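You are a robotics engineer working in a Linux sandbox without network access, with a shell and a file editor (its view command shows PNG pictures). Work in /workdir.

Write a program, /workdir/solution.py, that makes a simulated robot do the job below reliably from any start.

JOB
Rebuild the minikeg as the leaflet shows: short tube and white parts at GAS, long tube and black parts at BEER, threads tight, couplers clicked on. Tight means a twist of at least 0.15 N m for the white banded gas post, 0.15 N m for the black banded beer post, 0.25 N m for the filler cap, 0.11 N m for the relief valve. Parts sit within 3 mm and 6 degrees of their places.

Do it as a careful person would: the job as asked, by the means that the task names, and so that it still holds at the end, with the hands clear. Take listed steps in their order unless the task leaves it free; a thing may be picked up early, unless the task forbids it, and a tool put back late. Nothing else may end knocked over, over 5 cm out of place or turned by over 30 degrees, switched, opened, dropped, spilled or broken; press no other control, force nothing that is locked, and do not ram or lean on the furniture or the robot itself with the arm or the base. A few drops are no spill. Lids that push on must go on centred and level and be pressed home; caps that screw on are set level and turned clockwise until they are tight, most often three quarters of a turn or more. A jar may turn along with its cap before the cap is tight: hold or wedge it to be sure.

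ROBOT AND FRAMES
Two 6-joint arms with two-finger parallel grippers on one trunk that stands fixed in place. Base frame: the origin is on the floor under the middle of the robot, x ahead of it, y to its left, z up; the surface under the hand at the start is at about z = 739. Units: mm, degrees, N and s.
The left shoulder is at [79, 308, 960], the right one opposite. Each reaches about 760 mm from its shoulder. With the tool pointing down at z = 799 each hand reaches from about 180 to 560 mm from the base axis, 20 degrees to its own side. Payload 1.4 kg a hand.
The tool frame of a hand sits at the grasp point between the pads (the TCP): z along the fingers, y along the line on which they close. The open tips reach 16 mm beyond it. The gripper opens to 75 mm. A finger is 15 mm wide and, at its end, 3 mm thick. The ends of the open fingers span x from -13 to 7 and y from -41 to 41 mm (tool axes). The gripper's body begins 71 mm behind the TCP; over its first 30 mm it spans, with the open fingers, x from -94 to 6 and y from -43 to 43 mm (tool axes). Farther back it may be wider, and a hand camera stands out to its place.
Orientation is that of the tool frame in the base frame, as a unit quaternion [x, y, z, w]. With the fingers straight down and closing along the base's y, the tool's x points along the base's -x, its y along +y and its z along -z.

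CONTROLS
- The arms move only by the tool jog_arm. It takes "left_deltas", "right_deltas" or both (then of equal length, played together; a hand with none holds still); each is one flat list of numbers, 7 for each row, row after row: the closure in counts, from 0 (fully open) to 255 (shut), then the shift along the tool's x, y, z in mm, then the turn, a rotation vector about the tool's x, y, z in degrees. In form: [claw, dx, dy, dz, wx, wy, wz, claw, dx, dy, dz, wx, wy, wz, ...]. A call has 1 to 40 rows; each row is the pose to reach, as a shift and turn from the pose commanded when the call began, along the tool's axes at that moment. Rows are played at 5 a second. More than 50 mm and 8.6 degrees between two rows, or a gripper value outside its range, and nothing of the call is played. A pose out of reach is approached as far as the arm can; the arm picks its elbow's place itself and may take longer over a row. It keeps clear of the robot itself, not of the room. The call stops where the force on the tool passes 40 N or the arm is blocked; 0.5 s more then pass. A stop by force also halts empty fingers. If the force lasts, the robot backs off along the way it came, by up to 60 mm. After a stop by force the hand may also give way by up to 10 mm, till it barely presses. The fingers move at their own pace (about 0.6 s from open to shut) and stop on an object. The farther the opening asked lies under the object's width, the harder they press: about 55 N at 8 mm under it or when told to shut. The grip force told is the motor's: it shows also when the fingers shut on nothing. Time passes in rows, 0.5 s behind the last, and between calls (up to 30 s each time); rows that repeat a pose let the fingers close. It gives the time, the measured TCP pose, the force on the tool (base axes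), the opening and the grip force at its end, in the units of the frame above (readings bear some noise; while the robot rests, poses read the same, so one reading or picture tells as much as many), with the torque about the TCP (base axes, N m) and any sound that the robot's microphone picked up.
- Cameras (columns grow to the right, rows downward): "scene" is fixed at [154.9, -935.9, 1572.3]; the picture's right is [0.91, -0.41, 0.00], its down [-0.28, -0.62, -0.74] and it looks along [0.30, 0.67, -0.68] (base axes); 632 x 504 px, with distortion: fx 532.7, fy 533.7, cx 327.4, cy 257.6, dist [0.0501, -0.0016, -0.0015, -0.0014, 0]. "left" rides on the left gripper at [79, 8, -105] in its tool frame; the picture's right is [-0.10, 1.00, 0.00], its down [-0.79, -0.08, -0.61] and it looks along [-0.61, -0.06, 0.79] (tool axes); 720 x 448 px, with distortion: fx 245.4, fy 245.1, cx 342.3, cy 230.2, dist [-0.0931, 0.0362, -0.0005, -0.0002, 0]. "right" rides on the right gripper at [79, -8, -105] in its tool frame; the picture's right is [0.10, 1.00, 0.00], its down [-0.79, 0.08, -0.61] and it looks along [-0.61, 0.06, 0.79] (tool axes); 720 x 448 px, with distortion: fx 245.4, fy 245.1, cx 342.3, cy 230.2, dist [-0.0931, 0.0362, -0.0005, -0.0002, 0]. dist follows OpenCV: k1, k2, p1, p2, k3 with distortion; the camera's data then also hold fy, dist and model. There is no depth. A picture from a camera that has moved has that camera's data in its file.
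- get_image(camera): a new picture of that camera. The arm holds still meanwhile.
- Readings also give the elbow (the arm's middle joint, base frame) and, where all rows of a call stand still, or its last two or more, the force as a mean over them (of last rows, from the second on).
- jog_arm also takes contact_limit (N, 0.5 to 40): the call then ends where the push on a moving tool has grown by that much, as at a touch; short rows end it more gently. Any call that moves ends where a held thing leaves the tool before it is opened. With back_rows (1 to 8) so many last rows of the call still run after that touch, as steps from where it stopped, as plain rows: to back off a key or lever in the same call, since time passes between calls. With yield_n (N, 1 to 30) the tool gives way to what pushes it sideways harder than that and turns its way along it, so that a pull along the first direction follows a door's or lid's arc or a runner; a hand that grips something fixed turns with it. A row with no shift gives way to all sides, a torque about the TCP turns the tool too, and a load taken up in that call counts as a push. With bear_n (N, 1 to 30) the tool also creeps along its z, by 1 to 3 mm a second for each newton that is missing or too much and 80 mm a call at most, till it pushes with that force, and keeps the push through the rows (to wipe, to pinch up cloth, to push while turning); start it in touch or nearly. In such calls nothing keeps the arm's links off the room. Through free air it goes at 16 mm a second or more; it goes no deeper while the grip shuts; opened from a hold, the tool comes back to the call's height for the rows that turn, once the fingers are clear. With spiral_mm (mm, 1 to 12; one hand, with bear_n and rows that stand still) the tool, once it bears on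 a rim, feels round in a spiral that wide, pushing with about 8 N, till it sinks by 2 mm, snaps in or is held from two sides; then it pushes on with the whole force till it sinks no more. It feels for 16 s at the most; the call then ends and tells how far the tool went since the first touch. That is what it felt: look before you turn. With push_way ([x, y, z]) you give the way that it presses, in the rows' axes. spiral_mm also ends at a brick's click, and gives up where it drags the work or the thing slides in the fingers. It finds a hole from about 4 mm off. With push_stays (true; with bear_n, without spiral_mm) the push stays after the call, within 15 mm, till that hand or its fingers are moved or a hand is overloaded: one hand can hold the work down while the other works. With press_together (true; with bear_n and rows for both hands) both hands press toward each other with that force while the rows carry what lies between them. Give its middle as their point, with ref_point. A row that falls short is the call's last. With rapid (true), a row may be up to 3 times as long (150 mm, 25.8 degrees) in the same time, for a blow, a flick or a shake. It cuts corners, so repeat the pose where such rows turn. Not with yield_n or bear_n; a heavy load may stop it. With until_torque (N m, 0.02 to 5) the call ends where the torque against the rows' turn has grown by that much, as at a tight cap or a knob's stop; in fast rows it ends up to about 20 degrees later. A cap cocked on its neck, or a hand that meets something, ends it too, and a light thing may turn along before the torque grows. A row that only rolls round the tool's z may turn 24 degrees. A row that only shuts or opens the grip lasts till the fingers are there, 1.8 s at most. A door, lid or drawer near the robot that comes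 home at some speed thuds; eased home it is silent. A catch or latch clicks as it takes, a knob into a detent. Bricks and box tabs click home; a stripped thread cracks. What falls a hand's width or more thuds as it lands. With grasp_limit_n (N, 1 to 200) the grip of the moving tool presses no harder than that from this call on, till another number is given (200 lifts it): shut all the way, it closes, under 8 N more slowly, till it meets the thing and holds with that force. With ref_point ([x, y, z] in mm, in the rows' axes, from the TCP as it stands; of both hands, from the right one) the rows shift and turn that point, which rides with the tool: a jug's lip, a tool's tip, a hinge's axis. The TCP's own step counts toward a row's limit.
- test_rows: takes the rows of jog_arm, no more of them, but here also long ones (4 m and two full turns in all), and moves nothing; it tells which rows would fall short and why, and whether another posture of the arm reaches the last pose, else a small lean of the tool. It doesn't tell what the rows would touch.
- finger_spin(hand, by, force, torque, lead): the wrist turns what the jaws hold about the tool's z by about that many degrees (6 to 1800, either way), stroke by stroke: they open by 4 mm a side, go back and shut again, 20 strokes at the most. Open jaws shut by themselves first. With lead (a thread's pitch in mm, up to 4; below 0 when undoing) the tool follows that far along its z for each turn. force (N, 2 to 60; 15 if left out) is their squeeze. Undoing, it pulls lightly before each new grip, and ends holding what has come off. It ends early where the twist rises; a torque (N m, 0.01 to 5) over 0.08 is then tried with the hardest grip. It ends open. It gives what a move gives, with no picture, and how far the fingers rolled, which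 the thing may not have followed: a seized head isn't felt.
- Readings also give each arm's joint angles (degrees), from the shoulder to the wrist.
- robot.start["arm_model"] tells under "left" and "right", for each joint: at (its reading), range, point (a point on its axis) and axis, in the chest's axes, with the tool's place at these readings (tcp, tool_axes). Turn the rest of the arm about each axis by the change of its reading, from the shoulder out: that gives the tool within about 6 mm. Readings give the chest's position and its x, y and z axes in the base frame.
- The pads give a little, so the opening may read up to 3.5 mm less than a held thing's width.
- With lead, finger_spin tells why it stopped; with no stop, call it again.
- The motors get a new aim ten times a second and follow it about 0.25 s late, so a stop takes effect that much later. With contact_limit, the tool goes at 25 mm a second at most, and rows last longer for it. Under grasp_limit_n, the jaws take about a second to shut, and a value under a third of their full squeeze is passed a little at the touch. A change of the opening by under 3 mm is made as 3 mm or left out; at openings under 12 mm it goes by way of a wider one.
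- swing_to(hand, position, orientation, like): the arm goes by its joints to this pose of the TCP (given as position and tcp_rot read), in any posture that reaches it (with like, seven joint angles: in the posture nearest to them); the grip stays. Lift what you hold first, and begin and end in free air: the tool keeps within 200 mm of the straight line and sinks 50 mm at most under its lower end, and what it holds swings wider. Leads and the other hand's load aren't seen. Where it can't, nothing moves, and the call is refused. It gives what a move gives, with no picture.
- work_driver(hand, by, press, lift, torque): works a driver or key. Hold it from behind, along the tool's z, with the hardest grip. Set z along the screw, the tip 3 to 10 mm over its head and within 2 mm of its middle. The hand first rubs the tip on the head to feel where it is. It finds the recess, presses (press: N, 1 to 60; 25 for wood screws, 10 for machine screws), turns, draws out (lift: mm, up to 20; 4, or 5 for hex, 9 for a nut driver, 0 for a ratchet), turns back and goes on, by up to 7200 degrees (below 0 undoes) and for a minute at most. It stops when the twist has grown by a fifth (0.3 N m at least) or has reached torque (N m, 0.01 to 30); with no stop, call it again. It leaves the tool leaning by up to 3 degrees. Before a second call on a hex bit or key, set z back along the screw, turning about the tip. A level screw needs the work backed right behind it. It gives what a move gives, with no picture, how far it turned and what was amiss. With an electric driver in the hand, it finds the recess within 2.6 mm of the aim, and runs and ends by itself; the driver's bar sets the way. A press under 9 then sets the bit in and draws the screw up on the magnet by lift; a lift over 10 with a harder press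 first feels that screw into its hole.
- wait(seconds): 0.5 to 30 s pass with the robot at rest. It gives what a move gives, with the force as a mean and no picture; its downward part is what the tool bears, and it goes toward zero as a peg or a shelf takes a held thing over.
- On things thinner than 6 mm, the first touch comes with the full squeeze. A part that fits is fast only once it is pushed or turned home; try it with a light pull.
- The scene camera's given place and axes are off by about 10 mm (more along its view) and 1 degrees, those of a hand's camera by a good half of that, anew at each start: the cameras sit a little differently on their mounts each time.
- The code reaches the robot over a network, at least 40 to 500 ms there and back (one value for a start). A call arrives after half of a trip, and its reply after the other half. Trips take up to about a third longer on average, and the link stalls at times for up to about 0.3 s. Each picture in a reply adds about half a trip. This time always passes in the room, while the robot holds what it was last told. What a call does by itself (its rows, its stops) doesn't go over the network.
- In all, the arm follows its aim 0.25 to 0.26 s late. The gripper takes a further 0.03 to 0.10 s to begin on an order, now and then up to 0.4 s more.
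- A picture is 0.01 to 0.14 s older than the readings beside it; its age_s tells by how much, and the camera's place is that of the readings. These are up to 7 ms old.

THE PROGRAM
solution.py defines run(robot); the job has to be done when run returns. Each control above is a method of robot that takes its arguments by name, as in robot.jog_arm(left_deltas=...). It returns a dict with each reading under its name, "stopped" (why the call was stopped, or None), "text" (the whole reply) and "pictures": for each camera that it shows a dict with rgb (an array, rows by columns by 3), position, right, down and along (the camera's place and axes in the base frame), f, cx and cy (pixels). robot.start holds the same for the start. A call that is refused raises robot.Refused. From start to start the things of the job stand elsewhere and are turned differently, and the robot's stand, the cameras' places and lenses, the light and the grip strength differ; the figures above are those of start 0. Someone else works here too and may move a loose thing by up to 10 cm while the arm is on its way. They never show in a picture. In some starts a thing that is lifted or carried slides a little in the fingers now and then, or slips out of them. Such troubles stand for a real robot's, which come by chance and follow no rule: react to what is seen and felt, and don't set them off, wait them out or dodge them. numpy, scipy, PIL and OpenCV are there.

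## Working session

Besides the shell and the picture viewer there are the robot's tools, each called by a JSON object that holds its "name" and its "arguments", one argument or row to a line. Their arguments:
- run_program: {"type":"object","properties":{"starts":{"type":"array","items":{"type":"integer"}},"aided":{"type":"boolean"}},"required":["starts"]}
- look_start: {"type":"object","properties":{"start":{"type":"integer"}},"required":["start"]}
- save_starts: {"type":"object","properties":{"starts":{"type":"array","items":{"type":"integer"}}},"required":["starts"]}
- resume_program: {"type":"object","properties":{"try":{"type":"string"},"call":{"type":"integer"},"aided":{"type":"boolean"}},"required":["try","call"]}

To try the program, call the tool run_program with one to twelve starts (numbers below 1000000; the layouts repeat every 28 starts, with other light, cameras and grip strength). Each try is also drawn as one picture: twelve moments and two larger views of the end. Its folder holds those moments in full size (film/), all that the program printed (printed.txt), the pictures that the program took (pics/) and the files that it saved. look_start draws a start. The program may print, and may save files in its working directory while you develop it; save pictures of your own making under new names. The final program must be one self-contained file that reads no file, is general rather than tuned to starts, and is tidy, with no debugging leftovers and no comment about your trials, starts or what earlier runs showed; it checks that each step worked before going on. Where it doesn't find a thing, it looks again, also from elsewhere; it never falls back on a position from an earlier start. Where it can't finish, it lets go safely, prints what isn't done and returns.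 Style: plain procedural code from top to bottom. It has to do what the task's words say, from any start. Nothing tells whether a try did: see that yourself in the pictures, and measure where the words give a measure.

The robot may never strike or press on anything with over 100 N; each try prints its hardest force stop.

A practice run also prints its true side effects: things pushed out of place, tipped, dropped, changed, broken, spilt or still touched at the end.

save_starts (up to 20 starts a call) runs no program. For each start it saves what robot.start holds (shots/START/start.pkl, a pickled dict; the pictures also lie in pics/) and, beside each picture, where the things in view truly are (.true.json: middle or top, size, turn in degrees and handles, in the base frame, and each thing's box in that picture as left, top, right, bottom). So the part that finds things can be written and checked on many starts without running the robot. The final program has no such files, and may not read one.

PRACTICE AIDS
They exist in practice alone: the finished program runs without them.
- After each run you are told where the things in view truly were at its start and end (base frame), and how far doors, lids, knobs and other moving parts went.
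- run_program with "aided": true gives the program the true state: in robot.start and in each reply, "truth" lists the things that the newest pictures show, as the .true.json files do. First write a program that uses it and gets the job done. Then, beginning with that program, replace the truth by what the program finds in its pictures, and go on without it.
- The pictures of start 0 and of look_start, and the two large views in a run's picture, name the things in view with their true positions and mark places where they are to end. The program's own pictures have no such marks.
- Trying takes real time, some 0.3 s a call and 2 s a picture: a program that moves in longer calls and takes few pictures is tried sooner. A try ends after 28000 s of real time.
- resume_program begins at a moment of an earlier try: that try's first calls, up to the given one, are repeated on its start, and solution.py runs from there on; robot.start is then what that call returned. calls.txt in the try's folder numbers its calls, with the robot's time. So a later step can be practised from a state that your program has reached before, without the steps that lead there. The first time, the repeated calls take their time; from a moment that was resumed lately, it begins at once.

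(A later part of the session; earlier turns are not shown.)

```bash
cd /workdir && cat src/60_survey.py src/65_find.py
```

```text
# ---------------------------------------------------------------- looking round

NOMINAL_BENCH = 739.0
first_views = {}


def viewpoints(hand, target, distances, count, tilts=(-25, 45), space=30, aside=25, more_things=()):
    """Free postures from which the hand's camera shows the target clear of its own fingers."""
    things, found = surroundings(hand) + list(more_things), []
    for _ in range(100 * count):
        R = aimed(heading(target - ARM_BASE[hand]) + RANDOM.uniform(-110, 110), RANDOM.uniform(*tilts), RANDOM.uniform(-25, 25))
        sight = R @ ry(-RANDOM.uniform(10, 22)) @ rx(RANDOM.uniform(-aside, aside))[:, 2]
        q = joints_for(hand, pose(R, target - RANDOM.uniform(*distances) * sight - R @ mount(hand)[:3, 3]), 10)
        if q is not None and clearance(hand, q, things, 75) > space:
            found.append(q)
            if len(found) == count:
                break
    return found


def imagined(hand, q):
    """The view that the hand would have in that posture."""
    view = dict(first_views[hand], q={hand: q, OTHER[hand]: arms[OTHER[hand]]["q"]}, gap={side: gap(side) for side in HANDS})
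    return dict(place_view(view, 3.0), cylinders=keg_cylinders(keg["pose"]))


def views_from(hand, postures):
    """Views from those of the postures that the arm gets to, the nearest first."""
    views, postures = [], list(postures)
    while postures:
        try:
            travel(hand, postures.pop(np.abs(np.array(postures) - arms[hand]["q"]).max(1).argmin()))
            views.append(look(hand))
        except Trouble as trouble:
            note("  no view", trouble)
            continue
    return views


def find_keg(views):
    """Finds the keg in these views, or else by looking from other places."""
    lid = NOMINAL_BENCH + LID_HEIGHT if keg["pose"] is None else keg["pose"][2, 3]
    for attempt in range(12):
        for view in views:
            fit = search_keg(view, lid)
            if keg_seen(fit):
                return pose(rz(heading(fit["pose"][:3, 0])), np.r_[fit["pose"][:2, 3], lid])
        hand = HANDS[attempt % 2]
        park(OTHER[hand])
        target = np.array([RANDOM.uniform(250, 500), RANDOM.uniform(-200, 100), lid])
        views = views_from(hand, viewpoints(hand, target, (280, 380), 1)) + [look("scene")]
    raise Trouble("the keg isn't to be seen")


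def sight_keg(view):
    """Adds what a view shows of the keg to the calibration."""
    fit = fit_keg(view, keg["pose"], [15, 15, 15, 4, 4, 4], (20, 8, 3, 2))
    if not keg_seen(fit):
        fit = fit_keg(view, search_keg(view, keg["pose"][2, 3])["pose"], [15, 15, 15, 4, 4, 4], (3, 2))
    if keg_seen(fit):
        note_keg(view, fit)
        calibrate()
    return keg_seen(fit)


def calibrate_hand(hand):
    """Looks at the keg in postures that differ as much as they can."""
    park(OTHER[hand])
    views, visited, good = [], [arms[hand]["q"]], 0
    for _ in range(14):
        choices = viewpoints(hand, keg["pose"][:3, 3], (190, 300), 40)
        visited.append(max(choices, key=lambda q: norm((q - visited) * [2, 1, 1, 1, 1.5, 0.5]).min() - 0.1 * np.abs(q - visited[-1]).max()))
        for view in views_from(hand, visited[-1:]):
            views.append(view)
            if len(views) < 5:
                note_fingers(view)
            good += sight_keg(view)
        if good == 7:
            return views
    raise Trouble("the %s camera doesn't make out the keg" % hand)


def relocate_keg():
    """Finds the keg anew, in case it has been moved."""
    obstacles["unseen"] = (shift((500, 0, bench_z() + 45)), (900, 1500, 100))
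    guess, steps = keg["pose"], []
    for hand in HANDS * 4:
        park(OTHER[hand])
        set_jaws(hand, 75)
        for view in views_from(hand, viewpoints(hand, guess[:3, 3], (250, 330), 2, (-25, 20))):
            fit = max(fit_keg(view, guess, [15, 15, 4, 1, 1, 8], (20, 8, 3, 2)), search_keg(view, guess[2, 3]), key=lambda fit: fit["match"])
            if keg_seen(fit):
                guess = fit["pose"]
                steps.append(to_step(inverse(keg["pose"]) @ guess))
        if len(steps) >= 4:
            note("RELOCATE", np.median(steps, axis=0))
            keg.update(pose=keg["pose"] @ from_step(np.median(steps, axis=0) * [1, 1, 0, 0, 0, 1]), doubted=False)
            break
    del obstacles["unseen"]


def sight_worth(view, points, uv):
    """How near, from how high up and how far inside its frame the view has each point, from 0 to 1."""
    way = view["camera"][:3, 3] - points
    distance, inside = norm(way), np.minimum(uv, view["rgb"].shape[1::-1] - uv).min(-1)
    return np.clip((520 - distance) / 200, 0, 1) * np.clip(way[..., 2] / distance * 4 - 1.6, 0, 1) * np.clip(inside / 40, 0, 1)


def coverage(view, points):
    return sight_worth(view, points, pixels(view, points)) * visible(view, points)


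def sweep(hand, views):
    """Takes as many more views as are needed to see this hand's half of the bench well."""
    points = corners(np.arange(160, 760, 40), -MIRROR[hand] * np.arange(-40, 560, 40) - 60, [bench_z() + 10])
    points = points[norm(points[:, :2] - keg["pose"][:2, 3]) > KEG_RADIUS + 15]
    lacking = 2.0 - sum(coverage(place_view(view), points) for view in views)
    choices = [q for point in points[RANDOM.permutation(len(points))[:120]] for q in viewpoints(hand, point, (280, 420), 1)]
    shown = np.array([coverage(imagined(hand, q), points) for q in choices])
    eyes = np.array([(tool_at(hand, q) @ mount(hand))[:3, 3] for q in choices])
    chosen = []
    while len(chosen) < 8:
        gain = (np.maximum(lacking, 0) ** 2 - np.maximum(lacking - shown, 0) ** 2).sum(1)
        if gain.max() < 6:
            break
        chosen.append(choices[gain.argmax()])
        lacking = lacking - shown[gain.argmax()]
        shown *= np.minimum(norm(eyes - eyes[gain.argmax()]) / 100, 1)[:, None]
    return views_from(hand, chosen)


def fit_platform(views):
    """Finds the front edges of the slab that the arms stand on."""
    T, half = PLATFORM
    rows = np.vstack([line((half[0], -420, z), (half[0], 420, z), 0, 12) for z in (-half[2], half[2])])
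    fit = fit_outline(views, lambda eye: rows, T, np.diag([7, 0, 2, 0, 0, 0.9]), (16, 6, 3))
    note("platform", fit["match"], fit["points"], to_step(inverse(T) @ fit["pose"]))
    obstacles["platform"] = (fit["pose"], half)


def look_round(robot):
    """Calibrates both arms against the keg and gives the views taken on the way."""
    robot_link["robot"] = robot
    take_readings(robot.start)
    obstacles["left wall"] = (shift(Y * (max(500, hand_points(tool("left"), 75)[:, 1].max()) + WALL[1])), WALL)
    for name in HANDS + ("scene",):
        first_views[name] = look(name)
    for hand in HANDS:
        note_fingers(first_views[hand])
    keg["pose"] = find_keg([first_views[name] for name in ("scene",) + HANDS])
    views = calibrate_hand("right") + calibrate_hand("left")
    views = [dict(place_view(view), cylinders=keg_cylinders(keg["pose"])) for view in views]
    obstacles["bench"] = (shift((500, 0, bench_z() - 100)), (900, 1500, 100))
    for hand in HANDS:
        learn_tints(hand, views)
    return views

# ---------------------------------------------------------------- telling things from the bench

# How the materials look: lightness against the bench, redness and blueness against the keg's grey lid, and the spread of each.
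LOOKS = {STEEL: [(0.16, 0.04, -0.06, 0.25, 0.05, 0.06), (-0.2, 0.21, -0.27, 0.3, 0.08, 0.13), (0.5, -0.02, 0.04, 0.35, 0.05, 0.07)],
         WHITE: [(0.5, 0.0, -0.01, 0.25, 0.03, 0.04), (0.15, 0.07, -0.09, 0.25, 0.05, 0.07)],
         BLACK: [(-0.9, 0.14, -0.14, 0.4, 0.07, 0.12), (-0.7, 0.02, 0.01, 0.4, 0.04, 0.06)],
         RED: [(-0.33, 0.61, -0.2, 0.25, 0.17, 0.16), (-0.7, 0.78, -0.29, 0.4, 0.18, 0.2)],
         BLUE: [(-0.38, -0.23, 0.47, 0.3, 0.12, 0.13), (-0.32, 0.03, 0.15, 0.3, 0.1, 0.15)],
         BRASS: [(-0.64, 0.35, -1.0, 0.3, 0.1, 0.4), (-0.16, 0.23, -0.65, 0.35, 0.08, 0.3)]}
# The same for the bench against its own smoothed picture.
LIT, SHADED, DARK = (0, 0, 0, 0.06, 0.016, 0.022), (-0.25, 0.02, -0.02, 0.22, 0.025, 0.045), (0, 0, 0, 0.13, 0.03, 0.05)
ODDS_STEP, CELL = 0.025, 2.0
MAP_XS, MAP_YS = np.arange(110, 860, CELL), np.arange(-760, 620, CELL)
# Half sizes of the things that stay on the bench.
RACK, BLOCK, LEAFLET = np.array([30, 60, 18.0]), np.array([25, 70, 9.0]), np.array([150, 210, 1.0])
LEAFLET_SLOPE, RACK_HOLE, RACK_FLOOR = 60.0, 32.0, 6.0
tints = {}


def shades(rgb):
    """Lightness, redness and blueness."""
    return np.log(np.float32(rgb) + 8) @ np.array([[1 / 3, 1, 0], [1 / 3, -1, -1], [1 / 3, 0, 1]], np.float32)


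def learn_tints(hand, views):
    """Notes how this hand's camera renders the keg's lid and the bench."""
    lid = apply(keg["pose"], np.vstack([circle(74, spacing=10), circle(8, -20 * Y)])[:, :3])
    bench = corners(range(250, 600, 20), range(-400, 400, 20), [bench_z()])
    tints[hand] = [np.median(np.vstack([shades(sample(view["rgb"], pixels(view, points[None])))[0, visible(view, points)]
                                        for view in views if view["name"] == hand]), axis=0) for points in (lid, bench)]


def smoothed(small, weight, width, otherwise):
    sums = cv2.GaussianBlur(np.dstack([small * weight[..., None], weight]), (0, 0), width)
    return (sums[..., :3] + 0.02 * otherwise) / (sums[..., 3:] + 0.02)


def bell(image, row):
    row = np.array(row, np.float32)
    return np.exp(-0.5 * np.minimum((image - row[:3]) ** 2 @ row[3:] ** -2, 60)) / row[3:].prod()


def judge_colours(view):
    """Adds to the view, for each pixel, the chance that it isn't bench and the log odds of each material."""
    grey, wood = tints[view["name"]]
    image = shades(cv2.GaussianBlur(np.float32(view["rgb"]), (0, 0), 0.6))
    small, size, lit, hue = image[2::4, 2::4], image.shape[1::-1], wood, norm((wood - grey)[1:])
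    scale = np.maximum(1, np.abs(wood - grey) * np.float32([0, 3, 3.5]))
    for width, loose in ((25, 0.4), (10, 0.2), (5, 0.12), (3, 0.1)):
        lit = smoothed(small, np.exp(-0.5 * norm((small - lit) / scale / np.float32([loose, 0.04, 0.06])) ** 2), width, lit)
    rest, local = (image - cv2.resize(lit, size)) / scale, shades(cv2.medianBlur(view["rgb"], 31))
    dark = (norm((local - 1.2 * wood + 0.2 * grey)[..., 1:]) < 0.45 * hue) & (local[..., 0] < wood[0] - 0.25)
    bench = 0.7 * bell(rest, LIT) + 0.3 * bell(rest, SHADED) + 0.5 * dark * bell((image - local) / scale, DARK)
    light = cv2.resize(smoothed(small, np.float32(bench[2::4, 2::4] > 200), 3, lit), size)
    own = np.dstack([(image - light)[..., 0], image[..., 1:] - grey[1:]]).astype(np.float32)
    each = np.dstack([bench] + [sum(bell(own, row) for row in rows) / len(rows) for rows in LOOKS.values()])
    other = 0.5 * each[..., 1:].mean(2) + 3
    view.update(strange=np.float16(other / (bench + other)), odds=np.int8(np.rint(np.log(0.15 + each / (bench + other)[..., None]) / ODDS_STEP)))


def bench_view(view):
    """The view with its colours judged, and with the pixels marked at which the bench could show."""
    if "odds" not in view:
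        judge_colours(view)
    view = dict(place_view(view, 3.0), cylinders=keg_cylinders(keg["pose"]), open=np.ones(view["strange"].shape, np.uint8))
    height, width = view["open"].shape
    eye, ways = view["camera"][:3, 3], rays(view, np.mgrid[1.5:width:4, 1.5:height:4].T)
    view["ground"] = np.float32(eye + ways * (bench_z() - eye[2]) / np.minimum(ways[:, 2:], -0.01))
    screen_off(view, view["hulls"], [(T, radius + 5, low, high + 5) for T, radius, low, high in view["cylinders"]])
    return view


def screen_off(view, hulls, cylinders=()):
    """Marks the pixels at which these bodies hide the bench."""
    free = visible(dict(view, hulls=hulls, cylinders=cylinders), view["ground"]).reshape(view["open"][2::4, 2::4].shape)
    view["open"] &= cv2.resize(free.astype(np.uint8), view["open"].shape[::-1])


def box_hull(T, half, margin):
    return T, np.c_[np.r_[np.eye(3), -np.eye(3)], -np.r_[half, half]], margin


def screen_off_box(views, T, half):
    for view in views:
        view["hulls"] = view["hulls"] + [box_hull(T, half, 0.0)]
        screen_off(view, [box_hull(T, half, 3.0)])


def screen_off_part(views, kind, T):
    for view in views:
        uv = pixels(view, apply(T, SKINS[kind][:, :3]))
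        for u, v in uv[in_frame(view, uv)]:
            cv2.circle(view["open"], (round(u), round(v)), round(1000 / norm(view["camera"][:3, 3] - T[:3, 3])), 0, -1)


def layer(views, z, image_of, measure):
    """The mean over the views of what measure makes of their images when they are laid onto a level plane."""
    grid = corners(MAP_XS, MAP_YS, [z]).reshape(len(MAP_XS), -1, 3)
    total, weights = 0, 0.3
    for view in views:
        uv = pixels(view, grid)
        shown = sample(view["open"], uv) * in_frame(view, uv)
        weight = (shown * sight_worth(view, grid, uv))[..., None]
        total, weights = total + weight * np.dstack(measure(sample(image_of(view), uv), shown)), weights + weight
    return total / weights


def edge_ways(flat, shown):
    """The strength of edges, split by their doubled direction."""
    flat = cv2.GaussianBlur(flat * np.float32([1, 3, 2]), (0, 0), 1)
    gx, gy = np.gradient(flat, axis=(0, 1))
    total = (gx ** 2 + gy ** 2).sum(2) + 0.04 ** 2
    return [(gx ** 2 - gy ** 2).sum(2) / total, 2 * (gx * gy).sum(2) / total]


def search_pattern(maps, points, weights_at, yaws):
    """The likeliest places and turns on the bench for weighted points to lie on the maps."""
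    guesses, reach = [], int(norm(points).max() / CELL) + 2
    for yaw in yaws:
        kernel = np.zeros((2 * reach + 1, 2 * reach + 1, maps.shape[2]), np.float32)
        np.add.at(kernel, tuple(np.rint(rz(yaw) @ points.T / CELL)[:2].astype(int) + reach), weights_at(yaw))
        total = sum(cv2.filter2D(maps[..., k], -1, kernel[..., k], borderType=cv2.BORDER_CONSTANT) for k in range(maps.shape[2]))
        i, j = np.unravel_index(total.argmax(), total.shape)
        guesses.append((total[i, j], yaw, MAP_XS[i], MAP_YS[j]))
    return [pose(rz(yaw), (x, y, bench_z())) for _, yaw, x, y in sorted(guesses)[-4:]]


def fit_box(views, guesses, half):
    """Fits a box that stands on the bench near one of the guesses."""
    def outline(eye):
        return np.vstack([line(a, b, 0, half[1] / 12) for a, b in itertools.combinations(corners(*zip(-half, half)), 2)
                          if (a == b).sum() == 2 and (eye * np.sign(a) > half - 1e-3)[a == b].any()])

    def fit(views, T, spread, reaches):
        return fit_outline(views, outline, T, np.diag(spread) @ np.kron(np.eye(2), T[:3, :3]), reaches)
    fits = []
    for T in guesses:
        best = best_views(views, apply(T, corners(*zip(-half, half))), 5)
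        T = fit(best, T, [5, 5, 1, 0, 0, 3], (12, 5))["pose"]
        fits.append((np.mean([fit([view], T, [2, 2, 1, 0.3, 0.3, 0.5], (4, 2))["match"] for view in best] + [0]), T))
    match, T = max(fits, key=lambda entry: entry[0])
    note("box", half, match)
    return T


def best_views(views, points, count):
    shown = np.array([coverage(view, points) / norm(view["camera"][:3, 3] - points) for view in views])
    worth = shown.mean(1) * (shown > 0).mean(1) ** 3
    return [views[k] for k in np.argsort(-worth)[:count] if worth[k] > 0.2 * worth.max()]


def find_room(views):
    """Finds the bench's front edge and its ends, and puts what borders on the bench on the map."""
    cell, (depth, length) = 5.0, BENCH_SIZE
    xs, ys = np.arange(0, 700, cell), np.arange(-1100, 900, cell)
    total, count, guesses = 0, 0.5, []
    for view in views:
        flat, shown = top_view(view, np.dstack([(0.5 - view["strange"]) * view["open"], view["open"]]), xs, ys, bench_z())
        total, count = total + flat[..., 0] * shown, count + flat[..., 1] * shown
    for yaw in np.arange(-20, 20, 0.5):
        strips = np.rint(corners(xs, ys, [0]) @ rz(yaw) / cell).astype(int).T[:2] + 300
        front, side = [np.convolve(np.bincount(each, (total / count).ravel(), 600), np.repeat([1, -1], 4), "same") for each in strips]
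        ends = np.roll(side, int(length / cell)) - side
        guesses.append((front.max() + ends.max(), yaw, cell * (front.argmax() - 300), cell * (ends.argmax() - 300)))
    _, yaw, front, left = max(guesses)
    note("room", yaw, front, left)
    T = room["corner"] = pose(rz(yaw)) @ shift((front, left, bench_z()))
    obstacles.update({"left wall": (T @ shift(Y * (35 + WALL[1])), WALL), "next bench": (T @ shift(-Y * (length + 100 + WALL[1])), WALL),
                      "back wall": (T @ shift(X * (depth + WALL[0])), WALL), "tins": (T @ shift(X * depth), (180, 260, 600))})


def find_furniture(views):
    """Puts the room, the leaflet, the parts block and the tube rack on the map."""
    if not room:
        fit_platform(views)
    screen_off_box(views, *obstacles["platform"])
    if not room:
        find_room(views)
    points = corners(np.arange(-29, 30, 2), np.arange(-259, 260, 2), [0])
    weights = np.where((points[:, :1] > 0) & (np.abs(points[:, 1:2]) < LEAFLET[1]), 1.0, -1.0)
    feet = search_pattern(layer(views, bench_z() + 3, lambda view: view["strange"], lambda flat, shown: [flat - 0.5]), points, lambda yaw: weights, range(-45, 46, 2))
    T = fit_box(views, [foot @ pose(ry(-LEAFLET_SLOPE), 2 * Z) @ shift(X * LEAFLET[0]) for foot in feet], LEAFLET)
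    obstacles["leaflet"] = (T @ shift(-85 * Z), LEAFLET + [3, 5, 87])
    screen_off_box(views, *obstacles["leaflet"])
    for name, half in (("block", BLOCK), ("rack", RACK)):
        ends = corners((-1, 1), (-1, 1), [0])[[0, 1, 3, 2, 0]] * half
        rows = np.vstack([line(a, b, 0, norm(b - a) / 60) for a, b in zip(ends, ends[1:])])
        edges = layer(views, bench_z() + 2 * half[2], lambda view: shades(view["rgb"]), edge_ways)
        feet = search_pattern(edges, rows[:, :3], lambda yaw: -np.c_[cos_sin(2 * (heading(rows[:, 3:].T) + yaw))], range(-90, 90, 4))
        obstacles[name] = (fit_box(views, [foot @ shift(Z * half[2]) for foot in feet], half), half)
        screen_off_box(views, *obstacles[name])


# ---------------------------------------------------------------- finding the parts

def stances(kind):
    """The tilts at which a part can rest."""
    return [0] * (kind != "valve") + [tilt for each, tilt in LYING_TILT.items() if each == kind]


def likely_places(views, z, inner, outer):
    """The places at this height where a ring or disc of this size stands out from the bench."""
    def spots(flat, shown):
        flat = cv2.morphologyEx(flat * shown, cv2.MORPH_TOPHAT, np.ones((37, 37)))
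        return [cv2.dilate(ring_mean(flat, inner / CELL, outer / CELL) - ring_mean(flat, (outer + 3) / CELL, (outer + 25) / CELL), np.ones((5, 5)))]
    total = cv2.GaussianBlur(layer(views, z, lambda view: view["strange"], spots), (0, 0), 1.5)
    peaks = np.argwhere((total == cv2.dilate(total, np.ones((11, 11)))) & (total > 0.3))
    places = [(MAP_XS[i], MAP_YS[j], total[i, j]) for i, j in sorted(peaks, key=lambda peak: -total[tuple(peak)])]
    return [place for place in places if from_edge(place) > 12][:25]


def colour_scores(view, kind, poses, offsets):
    """How well the view's colours suit the part at each of these poses, shifted by each offset: log odds times square mm."""
    rows, middle, eye = SKINS[kind], middle_of(kind, poses[0]), view["camera"][:3, 3]
    points = np.array([apply(T, rows[:, :3]) for T in poses])
    areas = np.array([np.maximum(rows[:, 3:6] @ T[:3, :3].T @ unit(eye - middle), 0) for T in poses])
    which, index = np.nonzero(areas)
    areas = areas[which, index] * rows[index, 6]
    uv = np.rint(pixels(view, points[which, index])[:, None] + pixels(view, middle + offsets) - pixels(view, middle)).astype(int)
    uv = np.clip(uv, 0, np.array(view["rgb"].shape[1::-1]) - 1)
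    odds = view["odds"][uv[..., 1], uv[..., 0], rows[index, 7:].astype(int)] * view["open"][uv[..., 1], uv[..., 0]]
    return ((which == np.arange(len(poses))[:, None]) * areas) @ odds * ODDS_STEP


def match_colours(views, kind, T):
    """The pose about T at which the part suits the views' colours best, and its score."""
    bulk = apply(T, np.average(SKINS[kind][:, :3], 0, SKINS[kind][:, 6]))
    poses = [T] if upright(T) else [turned_about(middle_of(kind, T), yaw, shift((middle_of(kind, T) - bulk) * [1, 1, 0]) @ T) for yaw in range(0, 360, 15)]
    steps = np.linspace(-1, 1, 7) * (7 if upright(T) else min(length_of(kind) / 3.5, 12))
    offsets = corners(steps, steps, [0])
    slack = np.maximum(norm(offsets[:, None] - offsets) - 3, 0) ** 2 * 0.5 * radius_of(kind)
    total = sum((colour_scores(view, kind, poses, offsets)[:, None] - slack).max(2) for view in views) / (len(views) + 0.5)
    i, j = np.unravel_index(total.argmax(), total.shape)
    return total[i, j], shift(offsets[j]) @ poses[i]


def twin_of(kind):
    return kind.replace("gas", "beer") if "gas" in kind else kind.replace("beer", "gas")


def appraise(view, kind, T):
    """Fits the part to one view; adds the colours' score, that of its twin, that of its edges, and the share of bare bench round it."""
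    fit = fit_part([view], kind, T, (3.5, 3.5, 0.1, 0.1, 0.1, 5), (8, 3, 2))
    middle = middle_of(kind, fit["pose"])
    halo = circle(np.hypot(length_of(kind) / 2, radius_of(kind)) + 4)[:, :3] @ turn_onto(Z, view["camera"][:3, 3] - middle).T + middle
    colour, twin = [colour_scores(view, each, [fit["pose"]], np.zeros((1, 3))).item() for each in (kind, twin_of(kind))]
    score = pose_scores(edge_odds(view, middle, length_of(kind) / 2 + radius_of(kind) + 25), kind, fit["pose"], fit["pose"][None]).item()
    return dict(fit, colour=colour, twin=twin, score=score, bare=1 - sample(view["strange"] * view["open"], pixels(view, halo[None])).mean())


def has_room(kind, T):
    """Whether a part at T would be clear of all that has been found."""
    axis = apply(T, np.outer(np.linspace(0.3 if upright(T) else 0.1, 0.9, 9), Z * length_of(kind)))
    things = surroundings("left", ("bench", "ring", "unseen"), False)
    return kind == "ring" or min(distance_to(thing, axis).min() for thing in things) > 1


def guesses_for(views, kind, tilt, places):
    """The likeliest poses for a part at this tilt, each with its weight and the views that show it best."""
    height, racked = radius_of(kind) if tilt else length_of(kind), kind == "long tube" and not tilt
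    mark = (bench_z() + min((10, 24, 52, 75), key=lambda z: abs(z - height)), 22 * (kind == "ring"), min((6, 12, 27), key=lambda r: abs(r - radius_of(kind))))
    if mark not in places:
        holes = [(x, y, 1.0) for x, y, _ in apply(obstacles["rack"][0], [RACK_HOLE * Y, -RACK_HOLE * Y])]
        places[mark] = holes if racked else likely_places(views, *mark)
    guesses = []
    for x, y, salience in places[mark]:
        best = best_views(views, (x, y, mark[0]) + corners((-1, 1), (-1, 1), [0]) * (mark[2] + 2), 4)
        if best:
            score, T = match_colours(best, kind, shift(Z * RACK_FLOOR * racked) @ resting(kind, (x, y), 0, tilt))
            usual = 0.4 if tilt and radius_of(kind) < 8 else 1.0
            if has_room(kind, T) and (score > 0 or "tube" in kind):
                guesses.append((max(score, 100) ** 0.5 * salience ** 2 * usual * len(best) / (len(best) + 1), T, best))
    return sorted(guesses, key=lambda guess: -guess[0])[:6]


def find_parts(views, names):
    """Puts the parts that the views show on the map, the large ones first; gives the places that deserve another look."""
    places, doubtful = {}, []
    for large in (True, False):
        found = []
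        for kind in [kind for kind in PROFILES if kind in map(kind_of, names) and (radius_of(kind) > 8) == large]:
            for weight, T, best in [guess for tilt in stances(kind) for guess in guesses_for(views, kind, tilt, places)]:
                fits = [appraise(view, kind, T) for view in best]
                match, colour, twin, score, bare = [np.mean([fit[key] for fit in fits]) for key in ("match", "colour", "twin", "score", "bare")]
                merit = weight * (match - 0.35) * bare ** 2 * (0.6 + 0.5 * np.tanh((score - SEEN) / 8))
                if "ALL" in globals(): ALL.append(dict(kind=kind, pose=fits[0]["pose"], score=np.mean([f["score"] for f in fits]), mk=weight, n=len(best), match=match, colour=colour, bare=bare, f=10*merit*(colour>=twin)))
                if match > 0.42 and bare > 0.55 and colour >= twin and score > -SEEN:
                    found.append((merit, kind, fits[0]["pose"]))
        for merit, kind, T in sorted(found, key=lambda entry: -entry[0]):
            for name in [name for name in names if kind_of(name) == kind and name not in parts and has_room(kind, T)][:1]:
                put_down_on_map(name, kind, T)
                screen_off_part(views, kind, T)
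                doubtful += [middle_of(kind, T)] * int(merit < (1.5 if large else 0.7))
    if any(name not in parts for name in names):
        things = surroundings("left", ("bench", "unseen"), False)
        for _, *spot in sorted((-salience, x, y, mark[0]) for mark in places for x, y, salience in places[mark]):
            if min(distance_to(thing, np.array([spot]))[0] for thing in things) > 8 and all(norm(spot - other) > 50 for other in doubtful):
                doubtful.append(np.array(spot))
    return doubtful[:6]


def look_closely(spot):
    hand = "left" if spot[1] > 0 else "right"
    park(OTHER[hand])
    choices = viewpoints(hand, spot, (170, 280), 12, aside=35)
    points = spot + corners((-25, 0, 25), (-25, 0, 25), [0])
    return views_from(hand, sorted(choices, key=lambda q: -coverage(imagined(hand, q), points).sum())[:2])


def survey(names, views):
    """Looks over the bench till these parts are on the map, or three rounds haven't shown them."""
    obstacles["unseen"] = (shift((500, 0, bench_z() + 45)), (900, 1500, 100))
    for attempt in range(3):
        for name in list(parts):
            take_off_map(name)
        for hand in HANDS if attempt != 1 else ():
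            park(OTHER[hand])
            views = views + sweep(hand, views if attempt == 0 else [])
        judged = [bench_view(view) for view in views]
        find_furniture(judged)
        spots = find_parts(judged, names)
        note("survey", len(views), [name for name in names if name not in parts], np.round(spots))
        if attempt == 2 or len(parts) == len(names) and (attempt or not spots):
            break
        views = views + [view for spot in spots for view in look_closely(spot)]
    del obstacles["unseen"]
```

```bash
cd /workdir && cat src/30_edges.py src/40_keg.py dev/harness.py; cat dev/n.sh dev/p2.py; ls dev runs | head -150
```

```text
# ---------------------------------------------------------------- fitting outlines to pictures

def project(lens, camera, points):
    """Pixels of points; those behind the camera land far outside the picture."""
    local = (points - camera[:3, 3]) @ camera[:3, :3]
    depth = np.maximum(local[..., 2], 0.01)
    x, y = local[..., 0] / depth, local[..., 1] / depth
    k1, k2, p1, p2 = lens["dist"][:4]
    r = np.minimum(x * x + y * y, 6)
    scale = 1 + k1 * r + k2 * r * r + 2 * p1 * np.clip(y, -3, 3) + 2 * p2 * np.clip(x, -3, 3)
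    return np.stack([lens["cx"] + lens["f"] * (x * scale + p2 * r), lens["cy"] + lens["fy"] * (y * scale + p1 * r)], -1)


def pixels(view, points):
    return project(view["lens"], view["camera"], np.asarray(points, float))


def rays(view, uv):
    lens = view["lens"]
    K = np.array([[lens["f"], 0, lens["cx"]], [0, lens["fy"], lens["cy"]], [0, 0, 1]])
    flat = cv2.undistortPointsIter(np.asarray(uv, float).reshape(-1, 1, 2), K, lens["dist"], None, None, (3, 20, 1e-4))
    return unit(np.c_[flat[:, 0], np.ones(len(flat))] @ view["camera"][:3, :3].T)


def in_frame(view, uv, border=4):
    height, width = view["rgb"].shape[:2]
    return (uv.min(-1) > border) & (uv[..., 0] < width - 1 - border) & (uv[..., 1] < height - 1 - border)


def sample(image, uv, how=cv2.INTER_LINEAR):
    return cv2.remap(np.asarray(image, np.float32), np.clip(uv, -9, 3000).astype(np.float32), None, how, borderMode=cv2.BORDER_REPLICATE)


def behind_cylinder(points, eye, radius, low, high):
    """Which points an upright cylinder round the origin hides from the eye."""
    way = eye - points
    rise = np.where(np.abs(way[:, 2]) < 1e-6, 1e-6, way[:, 2])
    a, b = (low - points[:, 2]) / rise, (high - points[:, 2]) / rise
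    first, last = np.maximum(np.minimum(a, b), 0), np.minimum(np.maximum(a, b), 1)
    nearest = -(points[:, :2] * way[:, :2]).sum(1) / ((way[:, :2] ** 2).sum(1) + 1e-9)
    nearest = np.clip(nearest, first, last)
    return (last > first) & (norm(points[:, :2] + nearest[:, None] * way[:, :2]) < radius)


def behind_hull(points, eye, planes, margin):
    """Which points a convex body, grown by the margin, hides from the eye."""
    outside = points @ planes[:, :3].T + planes[:, 3] - margin
    rate = (eye - points) @ planes[:, :3].T + 1e-9
    crossing = -outside / rate
    return np.where(rate < 0, crossing, 0).max(1, initial=0) < np.where(rate > 0, crossing, 1).min(1, initial=1)


def visible(view, points):
    """Which points the view shows, given the hands and the round bodies that stand in the way."""
    eye = view["camera"][:3, 3]
    seen = in_frame(view, pixels(view, points))
    for T, planes, margin in view["hulls"]:
        back = inverse(T)
        seen &= ~behind_hull(apply(back, points), apply(back, eye), planes, margin)
    for T, radius, low, high in view["cylinders"]:
        back = inverse(T)
        seen &= ~behind_cylinder(apply(back, points), apply(back, eye), radius, low, high)
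    return seen


def circle(radius, centre=(0, 0, 0), contrast=0, spacing=2.5):
    """Outline rows: point, tangent, contrast (1: darker inside, -1: lighter inside, 0: either)."""
    c, s = cos_sin(np.linspace(0, 360, max(8, int(2 * np.pi * radius / spacing)), endpoint=False))
    return np.c_[np.c_[c, s, 0 * c] * radius + centre, -s, c, 0 * c, np.full(len(c), contrast)]


def line(a, b, contrast=0, spacing=2.5):
    a, b = np.asarray(a, float), np.asarray(b, float)
    n = max(1, int(round(norm(b - a) / spacing)))
    return np.c_[a + np.outer((np.arange(n) + 0.5) / n, b - a), np.tile(np.r_[unit(b - a), contrast], (n, 1))]


def moved_rows(T, rows):
    return np.c_[apply(T, rows[:, :3]), rows[:, 3:6] @ T[:3, :3].T, rows[:, 6]]


def find_edges(view, outline, T, moves, offsets):
    """For each visible outline point: how the moves shift it across the outline, and the edges met on that line."""
    rows = outline(apply(inverse(T), view["camera"][:3, 3]))
    rows = rows[visible(view, apply(T, rows[:, :3]))]
    if not len(rows):
        return np.zeros((0, len(moves))), np.zeros((0, len(offsets)))
    uv = pixels(view, apply(T, rows[:, :3]))
    along = pixels(view, apply(T, rows[:, :3] + 0.05 * rows[:, 3:6])) - uv
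    across = unit(np.c_[-along[:, 1], along[:, 0]])
    shifts = [((pixels(view, apply(T @ from_step(move * 0.01), rows[:, :3])) - uv) * across).sum(1) * 100 for move in moves]
    stride = int(round(1 / (offsets[1] - offsets[0])))
    span = np.linspace(offsets[0] - 0.5, offsets[-1] + 0.5, len(offsets) + stride)
    strip = sample(view["rgb"], uv[:, None] + across[:, None] * span[None, :, None], cv2.INTER_CUBIC)
    change = strip[:, stride:] - strip[:, :-stride]
    grey = change.mean(2)
    either = np.hypot(grey, 1.3 * norm(change - grey[..., None]))
    strength = np.where(rows[:, 6:] == 0, either, np.maximum(grey * rows[:, 6:], 0))
    peaks = np.zeros_like(strength)
    middle = strength[:, 1:-1]
    peaks[:, 1:-1] = middle * ((middle > strength[:, :-2]) & (middle >= strength[:, 2:]))
    return np.array(shifts).T, peaks ** 2 / (peaks ** 2 + (2 + 0.04 * min(view["brightness"], np.median(strip))) ** 2)


def fit_outline(views, outline, T, moves, reaches, tries=1500):
    """Moves the pose T till its outline lies on edges in the views.

    Each row of moves is one standard deviation of a freedom, in the axes of T; reaches are search widths in pixels.
    Gives the pose, the share of the outline that found an edge, the number of points seen, and the information matrix.
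    """
    moves = np.asarray(moves, float)
    x = np.zeros(len(moves))
    for reach in reaches:
        offsets = np.arange(-reach, reach + 0.01, 0.25 if reach <= 4 else 0.5)
        found = [find_edges(view, outline, T @ from_step(x @ moves), moves, offsets) for view in views]
        J, edges = np.vstack([f[0] for f in found]), np.vstack([f[1] for f in found])
        if len(J) < 8:
            return dict(pose=T, match=0.0, points=len(J), information=np.zeros((len(x), len(x))), moved=x)
        index = np.arange(len(J))
        pairs = (J[:, :, None] * J[:, None, :]).reshape(len(J), -1)

        def columns(steps):
            return np.clip(np.rint((steps @ J.T + reach) / (offsets[1] - offsets[0])), 0, len(offsets) - 1).astype(int)

        def merit(steps):
            return np.log(density + 0.25)[index, columns(steps)].sum(1) - ((steps + x) ** 2).sum(1)

        spread = np.linalg.inv(np.eye(len(x)) + J.T @ J / len(J) * len(x) * 4 / reach ** 2)
        steps = RANDOM.normal(size=(tries if reach > 2 else 1, len(x))) @ np.linalg.cholesky(spread).T
        steps[0] = 0
        for width in (max(reach / 6, 0.8), max(reach / 12, 0.55)):
            kernel = np.exp(-0.5 * ((offsets[:, None] - offsets) / width) ** 2)
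            density = edges @ kernel
            target = (edges * offsets) @ kernel / (density + 1e-9)
            steps = steps[np.argsort(-merit(steps))[:24]]
            for _ in range(6):
                at = columns(steps)
                weight = (density / (density + 0.25))[index, at] / (2 * width ** 2)
                H = (weight @ pairs).reshape(-1, len(x), len(x))
                steps = np.linalg.solve(H + np.eye(len(x)), ((weight * target[index, at]) @ J - x)[..., None])[..., 0]
        best = np.argmax(merit(steps))
        x = x + steps[best]
    match = np.minimum(density[index, columns(steps[best])], 1).mean()
    return dict(pose=T @ from_step(x @ moves), match=match, points=len(J), information=H[best], moved=x)


# ---------------------------------------------------------------- the keg, and calibration against it

# The keg's frame lies in the middle of its lid.
GAS, BEER, NECK = np.array([-48.0, -28, 0]), np.array([48.0, -28, 0]), np.array([0, 36.0, 0])
KEG_RADIUS, LID_HEIGHT, STUB_HEIGHT, NECK_HEIGHT = 85.0, 129.0, 15.0, 23.0
# Each fitted part is listed with its kind, its place and the height of its lower end.
keg = dict(pose=None, fitted=[], doubted=False)
sightings = []


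def fitted_at(place):
    return [(kind, height) for kind, spot, height in keg["fitted"] if np.array_equal(spot, place)]


def keg_cylinders(T):
    """Upright cylinders that fill the keg and what is fitted to it: pose, radius, lower and upper end."""
    cylinders = []
    for place, radius, top in ((GAS, 8.6, STUB_HEIGHT), (BEER, 8.6, STUB_HEIGHT), (NECK, 22.0, NECK_HEIGHT)):
        steps = [(r, height + z) for kind, height in fitted_at(place) for z, r, _ in PROFILES[kind]]
        reached = 0
        for radius, top in sorted(steps + [(radius, top - 2.5)], reverse=True):
            if top > reached + 3:
                cylinders.append((T @ shift(place), radius, 0, top))
                reached = top
    return cylinders + [(T, KEG_RADIUS, -LID_HEIGHT, -1)]


def keg_outline(eye):
    rows = [circle(KEG_RADIUS, Z * 1.6, 0, 4)]
    for port, contrast in ((GAS, -1), (BEER, 1)):
        rows += [circle(19, port, contrast), circle(13.5, port, -contrast)]
        if not fitted_at(port):
            rows.append(circle(4.1, port + Z * 12.8, 1))
    rows.append(circle(17.7, NECK + Z * 22, 1))
    for kind, place, height in keg["fitted"]:
        if kind == "cap" or "post" in kind:
            rows.append(moved_rows(shift(place + Z * height), part_outline(kind)(eye - place - Z * height)[::2]))
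    rows = np.vstack(rows)
    for T, radius, low, high in keg_cylinders(np.eye(4)):
        rows = rows[~behind_cylinder(rows[:, :3] - T[:3, 3], eye - T[:3, 3], radius - 0.4, low, high - 0.2)]
    return rows


def fit_keg(view, T, spread, reaches, screens=()):
    """The keg's pose as this view alone shows it."""
    fit = fit_outline([dict(view, cylinders=screens)], keg_outline, T, np.diag(spread), reaches)
    fit["information"] = fit["information"] / np.outer(spread, spread)
    return fit


def top_view(view, image, xs, ys, z):
    """The image laid onto a level plane, and where the view shows that plane."""
    grid = np.stack(np.broadcast_arrays(xs[:, None], ys[None], z), -1)
    uv = pixels(view, grid)
    return sample(image, uv), in_frame(view, uv)


def ring_mean(image, inner, outer):
    r = np.hypot(*np.mgrid[-int(outer):int(outer) + 1, -int(outer):int(outer) + 1])
    kernel = ((r >= inner) & (r <= outer)).astype(np.float32)
    return cv2.filter2D(image, -1, kernel / kernel.sum())


def search_keg(view, lid):
    """Looks for the lid's black ring, white ring and dark neck anywhere on the bench."""
    cell = 2.0
    xs, ys = np.arange(100, 720, cell), np.arange(-450, 400, cell)
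    grey = np.log(view["rgb"].mean(2) + 15)
    flat, shown = top_view(view, grey, xs, ys, lid)
    high, _ = top_view(view, grey, xs, ys, lid + 22)
    ring, around = ring_mean(flat, 7, 9.2), ring_mean(flat, 10.5, 13)
    rough = np.sqrt(np.maximum(ring_mean(flat ** 2, 10.5, 13) - around ** 2 + ring_mean(flat ** 2, 7, 9.2) - ring ** 2, 0))
    contrast = (ring - around) / (rough + 0.05)
    hole = ring_mean(high, 11, 16) - ring_mean(high, 0, 7)
    maps = [cv2.dilate(np.clip(m, 0, 1.5) * shown, np.ones((7, 7))) for m in (contrast, -contrast, hole)]
    guesses = []
    for yaw in range(0, 360, 6):
        total = sum(np.roll(m, -np.rint(rz(yaw) @ port / cell)[:2].astype(int), (0, 1)) for m, port in zip(maps, (GAS, BEER, NECK)))
        total = cv2.blur(total, (5, 5))
        i, j = np.unravel_index(total.argmax(), total.shape)
        guesses.append((total[i, j], yaw, xs[i], ys[j]))
    fits = [fit_keg(view, pose(rz(yaw), (x, y, lid)), [20, 20, 20, 5, 5, 5], (14, 7, 3)) for _, yaw, x, y in sorted(guesses)[-3:]]
    return max(fits, key=lambda fit: fit["match"] * min(fit["points"], 200))


def keg_seen(fit):
    return fit["match"] > 0.55 and fit["points"] > 110


def note_keg(view, fit):
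    """Keeps the keg's pose in the camera as a measurement, loosened by the play in the joints."""
    spread = np.linalg.inv(fit["information"] + 1e-4 * np.eye(6)) + np.diag(np.array([0.5, 0.5, 0.5, 0.12, 0.12, 0.12]) ** 2)
    sightings.append(dict(hand=view["name"], q=view["q"][view["name"]], seen=inverse(view["camera"]) @ fit["pose"],
                          weight=np.linalg.cholesky(np.linalg.inv(spread)).T))


def note_fingers(view):
    """Measures the camera's place on its mount by the fingers' outline."""
    hand = view["name"]
    nominal, spread = CAMERA_MOUNT[hand], ERROR_SPREAD[3]
    rows = finger_outline(hand, view["gap"][hand])
    rows = np.c_[apply(inverse(nominal), rows[:, :3]), rows[:, 3:6] @ nominal[:3, :3], rows[:, 6]]
    alone = dict(view, camera=np.eye(4), hulls=[], cylinders=[])
    fits = [fit_outline([alone], lambda eye: rows, np.eye(4), np.diag(spread), (30, 10, 4, 2)) for _ in range(3)]
    fit = max(fits, key=lambda fit: fit["match"])
    if fit["match"] > 0.5:
        information = fit["information"] / np.outer(spread, spread) / 4
        sightings.append(dict(hand=hand, q=None, seen=fit["pose"], weight=np.linalg.cholesky(information + 1e-6 * np.eye(6)).T))


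def calibrate():
    """Finds both arms' errors and the keg's place from all sightings so far."""
    def miss(sighting, values):
        hand, error, place = sighting["hand"], values[:24].reshape(4, 6), values[24:]
        if sighting["q"] is None:
            expected = inverse(from_step(error[3]))
        else:
            expected = inverse(tool_at(hand, sighting["q"], error) @ mount(hand, error)) @ pose(rz(place[3]), place[:3])
        return sighting["weight"] @ to_step(inverse(sighting["seen"]) @ expected)

    x = np.r_[errors["left"].ravel(), errors["right"].ravel(), keg["pose"][:3, 3], heading(keg["pose"][:3, 0])]
    prior = np.r_[np.tile(ERROR_SPREAD.ravel(), 2), np.full(4, 1e3)] ** -2.0
    for turn in range(5):
        H, slope = np.diag(prior), prior * (x - np.r_[np.tile(ERROR_MEAN.ravel(), 2), x[48:]])
        for sighting in sightings:
            used = np.r_[24 * HANDS.index(sighting["hand"]) + np.arange(24), 48:52]
            r = miss(sighting, x[used])
            if "J" not in sighting or norm(x[used] - sighting["at"]) > 3:
                sighting["at"] = x[used]
                sighting["J"] = np.array([miss(sighting, x[used] + d) - r for d in 1e-3 * np.eye(28)]).T * 1e3
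            trust = 1 / (1 + r @ r / 20) if turn else 1.0
            H[np.ix_(used, used)] += trust * sighting["J"].T @ sighting["J"]
            slope[used] += trust * sighting["J"].T @ r
        x = x - np.linalg.solve(H, slope)
    errors["left"], errors["right"] = x[:48].reshape(2, 4, 6)
    keg["pose"] = pose(rz(x[51]), x[48:51])


# ================= dev harness
import pickle, time, os, traceback, copy
np.set_printoptions(precision=2, suppress=True, linewidth=170)
LOG = dict(views=[], calls=[], notes=[], n=0)
class Proxy:
    def __init__(s, robot): s.r = robot; s.start = robot.start; s.Refused = robot.Refused
    def __getattr__(s, name):
        def f(**kw):
            LOG['n'] += 1
            r = getattr(s.r, name)(**kw)
            if r.get('truth'): LOG['truth'] = r['truth']
            LOG['calls'].append(dict(n=LOG['n'], name=name, kw={k: (v if 'deltas' not in k else len(v) // 7) for k, v in kw.items()}, r={k: v for k, v in r.items() if k != 'pictures'}, aim={h: arms[h]['aim'] for h in HANDS}))
            return r
        return f
_look = look
def look(name):
    v = _look(name)
    v['n'] = LOG['n']; v['truth'] = LOG.get('truth')
    LOG['views'].append(dict({k: x for k, x in v.items() if k not in ('rgb', 'hulls')}, errors=copy.deepcopy(errors), keg=copy.deepcopy(keg), held={h: copy.deepcopy(arms[h]['held']) for h in HANDS}))
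    return v
def note(*a):
    t = '%4d %6.1f ' % (LOG['n'], robot_link['readings']['clock']) + ' '.join(('%.2f' % x) if isinstance(x, float) else str(x) for x in a)
    open('notes.txt', 'a').write(t + '\n')
STATE = ('errors', 'keg', 'sightings', 'arms', 'obstacles', 'parts', 'progress', 'first_views', 'tints', 'room')
def checkpoint(tag):
    st = {k: globals()[k] for k in STATE if k in globals()}
    st['first_views'] = {k: dict(v, rgb=np.zeros(v['rgb'].shape[:2] + (0,))) for k, v in first_views.items()}
    pickle.dump((LOG['n'], st), open('ck_%s.pkl' % tag, 'wb')); note('CHECKPOINT', tag)
    pickle.dump(LOG, open('log.pkl', 'wb'))
def restore(path, robot=None):
    n, st = pickle.load(open(path, 'rb'))
    for k, v in st.items():
        g = globals()[k]; g.clear(); (g.update if isinstance(g, dict) else g.extend)(v)
    LOG['n'] = n
    if robot is not None:
        robot_link['robot'] = robot
        robot_link['readings'] = [c['r'] for c in pickle.load(open(os.path.dirname(path) + '/log.pkl', 'rb'))['calls'] if c['n'] <= n and 'clock' in c['r']][-1]
job=run
def run(robot):
    t0 = time.process_time(); t1 = time.time()
    try:
        main(Proxy(robot))
    except Exception:
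        print(traceback.format_exc()[-1500:])
    checkpoint('end')
    import resource; print('cpu %.0f real %.0f calls %d MB %d' % (time.process_time() - t0, time.time() - t1, LOG['n'], resource.getrusage(0).ru_maxrss/1024))
KIND={'short gas tube':'short tube','long beer tube':'long tube','poppet valve':'poppet','white banded gas post':'gas post','black banded beer post':'beer post','sealing ring':'ring','filler cap':'cap','relief valve':'valve','gas coupler':'gas coupler','beer coupler':'beer coupler'}
def truth_frame(th):
    k=[t for t in th if t['name']=='minikeg'][0]
    return inverse(pose(rz(k['yaw']),np.array(k['centre'])+[0,0,LID_HEIGHT-75]))
def map_from_truth(views):
    th={}
    for c in LOG['calls']:
        for t in c['r'].get('truth') or []: th[t['name'],tuple(np.round(np.array(t['centre'])/8)) if 'poppet' in t['name'] else 0]=t
    th=list(th.values()); F=keg['pose']@truth_frame(th)
    for t in th:
        if t['name'] in KIND:
            k=KIND[t['name']]; mk=lambda yaw: F@pose(rz(yaw)@ry(t['tilt']),t['centre'])@shift(-Z*length_of(k)/2)
            T=mk(t['yaw'])
            if t['tilt']>45 and k in ('valve','poppet','short tube'):
                vs=sorted(views,key=lambda v:-coverage(v,middle_of(k,T)+corners((-20,20),(-20,20),[0])).min())[:4]
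                T=max([fit_part(vs,k,mk(y),[1.5,1.5,1,1,1,6],(4,2)) for y in range(0,360,15)],key=lambda f:f['match'])['pose']
            put_down_on_map(k+('2' if k in parts else ''),k,T)
        elif t['name']!='minikeg': obstacles[t['name']]=(F@pose(rz(t['yaw']),t['centre']),np.array(t['size'])/2)
    del obstacles['unseen'],obstacles['beyond']
    obstacles['bench']=(shift((500,0,bench_z()-100)),(900,1500,100))
def tell(*kinds):
    th=LOG.get('truth')
    if not th: return
    if not [t for t in th if t['name']=='minikeg']: return note('no keg in truth')
    F=truth_frame(th)
    for t in th:
        if KIND.get(t['name']) in kinds and norm(apply(F,t['centre'])[:2])<85: note('TRUTH',t['name'],apply(F,t['centre'])-Z*length_of(KIND[t['name']])/2,'tilt',t['tilt'],'yaw',t['yaw'])
        if t['name']=='minikeg' and 'keg' in kinds: note('TRUTH keg',t['centre'],t['yaw'])
def sounds(r): return [l for l in r['text'].split('\n') if not l.startswith(('left','right','chest','clock','stopped'))]
def peek(hand,*kind): look(hand); tell(*kind)
def where(hand,place,tag=''):
    P=inverse(on_keg(place,0))@tool(hand)@arms[hand]['held']['grip']; r=robot_link['readings']
    note(tag,'tip',P[:3,3],'axis',np.degrees(P[:2,2]),'F',r[hand+'_force'],'w',gap(hand),r['stopped'],sounds(r))
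_search_part=search_part
def search_part(views,kind,T,spread,pivot=None):
    f=_search_part(views,kind,T,spread,pivot)
    LOG.setdefault('fits',[]).append(dict(n=LOG['n'],views=[(v['n'],v['camera']) for v in views],kind=kind,start=T,spread=spread,pivot=pivot,fit=dict(pose=f[0],match=f[1])))
    return f
def versus(kind,P):
    th=LOG.get('truth')
    if not th or not [t for t in th if t['name']=='minikeg']: return
    F=truth_frame(th); P=inverse(keg['pose'])@P; m=middle_of(kind,P)
    ts=[t for t in th if KIND.get(t['name'])==kind]
    if ts:
        t=min(ts,key=lambda t:norm(apply(F,t['centre'])-m)); note('  versus',kind,'end',P[:3,3],'tilt %.0f/%d'%(angle(P[:3,2],Z),t['tilt']),'err',m-apply(F,t['centre']))
NAMES=['short tube','long tube','gas poppet','beer poppet','gas post','beer post','ring','cap','valve','gas coupler','beer coupler']
def check_map():
    if 'truth' not in LOG: return
    th={}
    for c in LOG['calls']:
        for t in c['r'].get('truth') or []: th[t['name'],tuple(np.round(np.array(t['centre'])/8)) if 'poppet' in t['name'] else 0]=t
    th=list(th.values()); F=keg['pose']@truth_frame(th)
    o=['%s %.0f'%(n[:7],min(norm(apply(F,t['centre'])-middle_of(p['kind'],p['pose'])) for t in th if KIND.get(t['name'])==p['kind'])) for n,p in parts.items()]
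    note('MAP',*o)
#!/bin/bash
# n.sh run from to [exclude-regex]
awk -v a=$2 -v b=$3 '$1>=a && $1<=b' /workdir/runs/$1/notes.txt | grep -Ev "${4:-ZZZZ}" | sed -E 's/\["(left|right) joints allow[^]]*\]"\]?//; s/ +/ /g; s/\[ /[/g; s/ None//; s/ \[\]//; s/array//g; s/np.float64//g; s/^ ?([0-9]+) [0-9.]+/\1/' | cut -c1-${W:-130}
exec(open('/workdir/dev/off.py').read())
base=dict(obstacles)
GOAL={'short tube':(GAS,15),'long tube':(BEER,15),'poppet':(GAS,17),'poppet2':(BEER,17),'gas post':(GAS,15),'beer post':(BEER,15),'ring':(NECK,23),'cap':(NECK,23),'valve':(NECK,36),'gas coupler':(GAS,41),'beer coupler':(BEER,41)}
FIT={'gas post':('gas post',GAS,0),'beer post':('beer post',BEER,0),'poppet':('poppet',GAS,10.5),'poppet2':('poppet',BEER,10.5),'cap':('cap',NECK,8.5),'valve':('valve',NECK,28.5),'gas coupler':('gas coupler',GAS,21)}
def setup(s):
    th=start_truth(s); k=[t for t in th if t['name']=='minikeg'][0]
    st=pickle.load(open(f'shots/{s}/start.pkl','rb')); take_readings(st)
    keg['pose']=pose(rz(k['yaw']),np.array(k['centre'])+[0,0,53]); keg['fitted']=[]
    obstacles.clear(); obstacles.update(base); parts.clear(); del obstacles['unseen'],obstacles['beyond']
    obstacles['bench']=(shift((500,0,bench_z()-100)),(900,1500,100))
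    for t in th:
        if t['name'] in KIND: k=KIND[t['name']]; put_down_on_map(k+('2' if k in parts else ''),k,truth_pose(t,np.eye(4)))
        elif t['name']!='minikeg': obstacles[t['name']]=(pose(rz(t['yaw']),t['centre']),np.array(t['size'])/2)
if __name__=='__main__':
  for s in eval(sys.argv[1]):
    setup(s); out=[]; t=time.time()
    for name,(place,mouth) in GOAL.items():
        if name not in parts: continue
        o=''
        try:
          for k in range(3):
            plan=plan_move(name,parts[name]['pose'],on_keg(place,mouth))
            if plan['cost']<12: break
            plan=plan_detour(name,on_keg(place,mouth)); o+='D%s%.0f'%(plan['hand'][0],plan['style'][0]); o+='[%.0f]'%clearance(plan['hand'],joints_for(plan['hand'],plan['tool']),surroundings(plan['hand'],('bench',name),False),plan['opening']); put_down_on_map(name,parts[name]['kind'],plan['goal'])
          o+='%s%s/%.0f'%(plan['hand'][0],plan['style'][0],plan['cost'])
        except KeyError: o+='FAIL'
        out.append(o); del obstacles[name]
        if name in FIT: keg['fitted'].append(FIT[name])
    print(s,'%.0fs'%(time.time()-t),' '.join(out),flush=True)
dev:
ba.py
c1.py
c2.py
cl.py
d1.py
d10.py
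d2.py
d3.py
d4.py
d5.py
d6.py
d7.py
d8.py
d9.py
e1.py
e2.py
e3.py
e4.py
e5.py
e6.py
e7.py
ed.py
f1.py
fitk.py
fr.py
h0.py
h1.py
h2.py
h3.py
h4.py
h5.py
h6.py
harness.py
k1.py
k2.py
lib0.py
m1.py
m2.py
m3.py
m4.py
m5.py
m6.py
m7.py
m8.py
m9.py
mk.sh
mont.py
n.sh
n1.py
off.py
p1.py
p2.py
p3.py
p4.py
p5.py
plot.py
q.py
r1.py
r2.py
s1.py
s2.py
s3.py
st.py
sv.py
t1.py
v1.py
v2.py
v3.py
v4.py
v5.py
v6.py
vf.py
w1.py
w2.py

runs:
003_start7
004_start7
005_start7
006_start1
006_start6
006_start9
007_start1
008_start1
008_start6
008_start9
009_start1
010_start1
011_start0
012_start1
012_start10
012_start11
012_start12
012_start2
012_start3
012_start4
012_start5
012_start6
012_start7
012_start8
012_start9
013_start5
013_start8
014_start5
015_start5
016_start4
016_start5
016_start8
017_start4
018_start4
019_start4
020_start4
021_start4
022_start4
023_start10
023_start6
024_start8
025_start8
026_start8
027_start8
028_start8
029_start8
030_start8
031_start8
032_start8
033_start3
033_start5
033_start8
034_start0
034_start1
034_start10
034_start11
034_start12
034_start2
034_start4
034_start5
034_start6
034_start7
034_start8
034_start9
035_start0
035_start1
035_start10
035_start11
035_start12
035_start2
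035_start7
035_start9
036_start6
```

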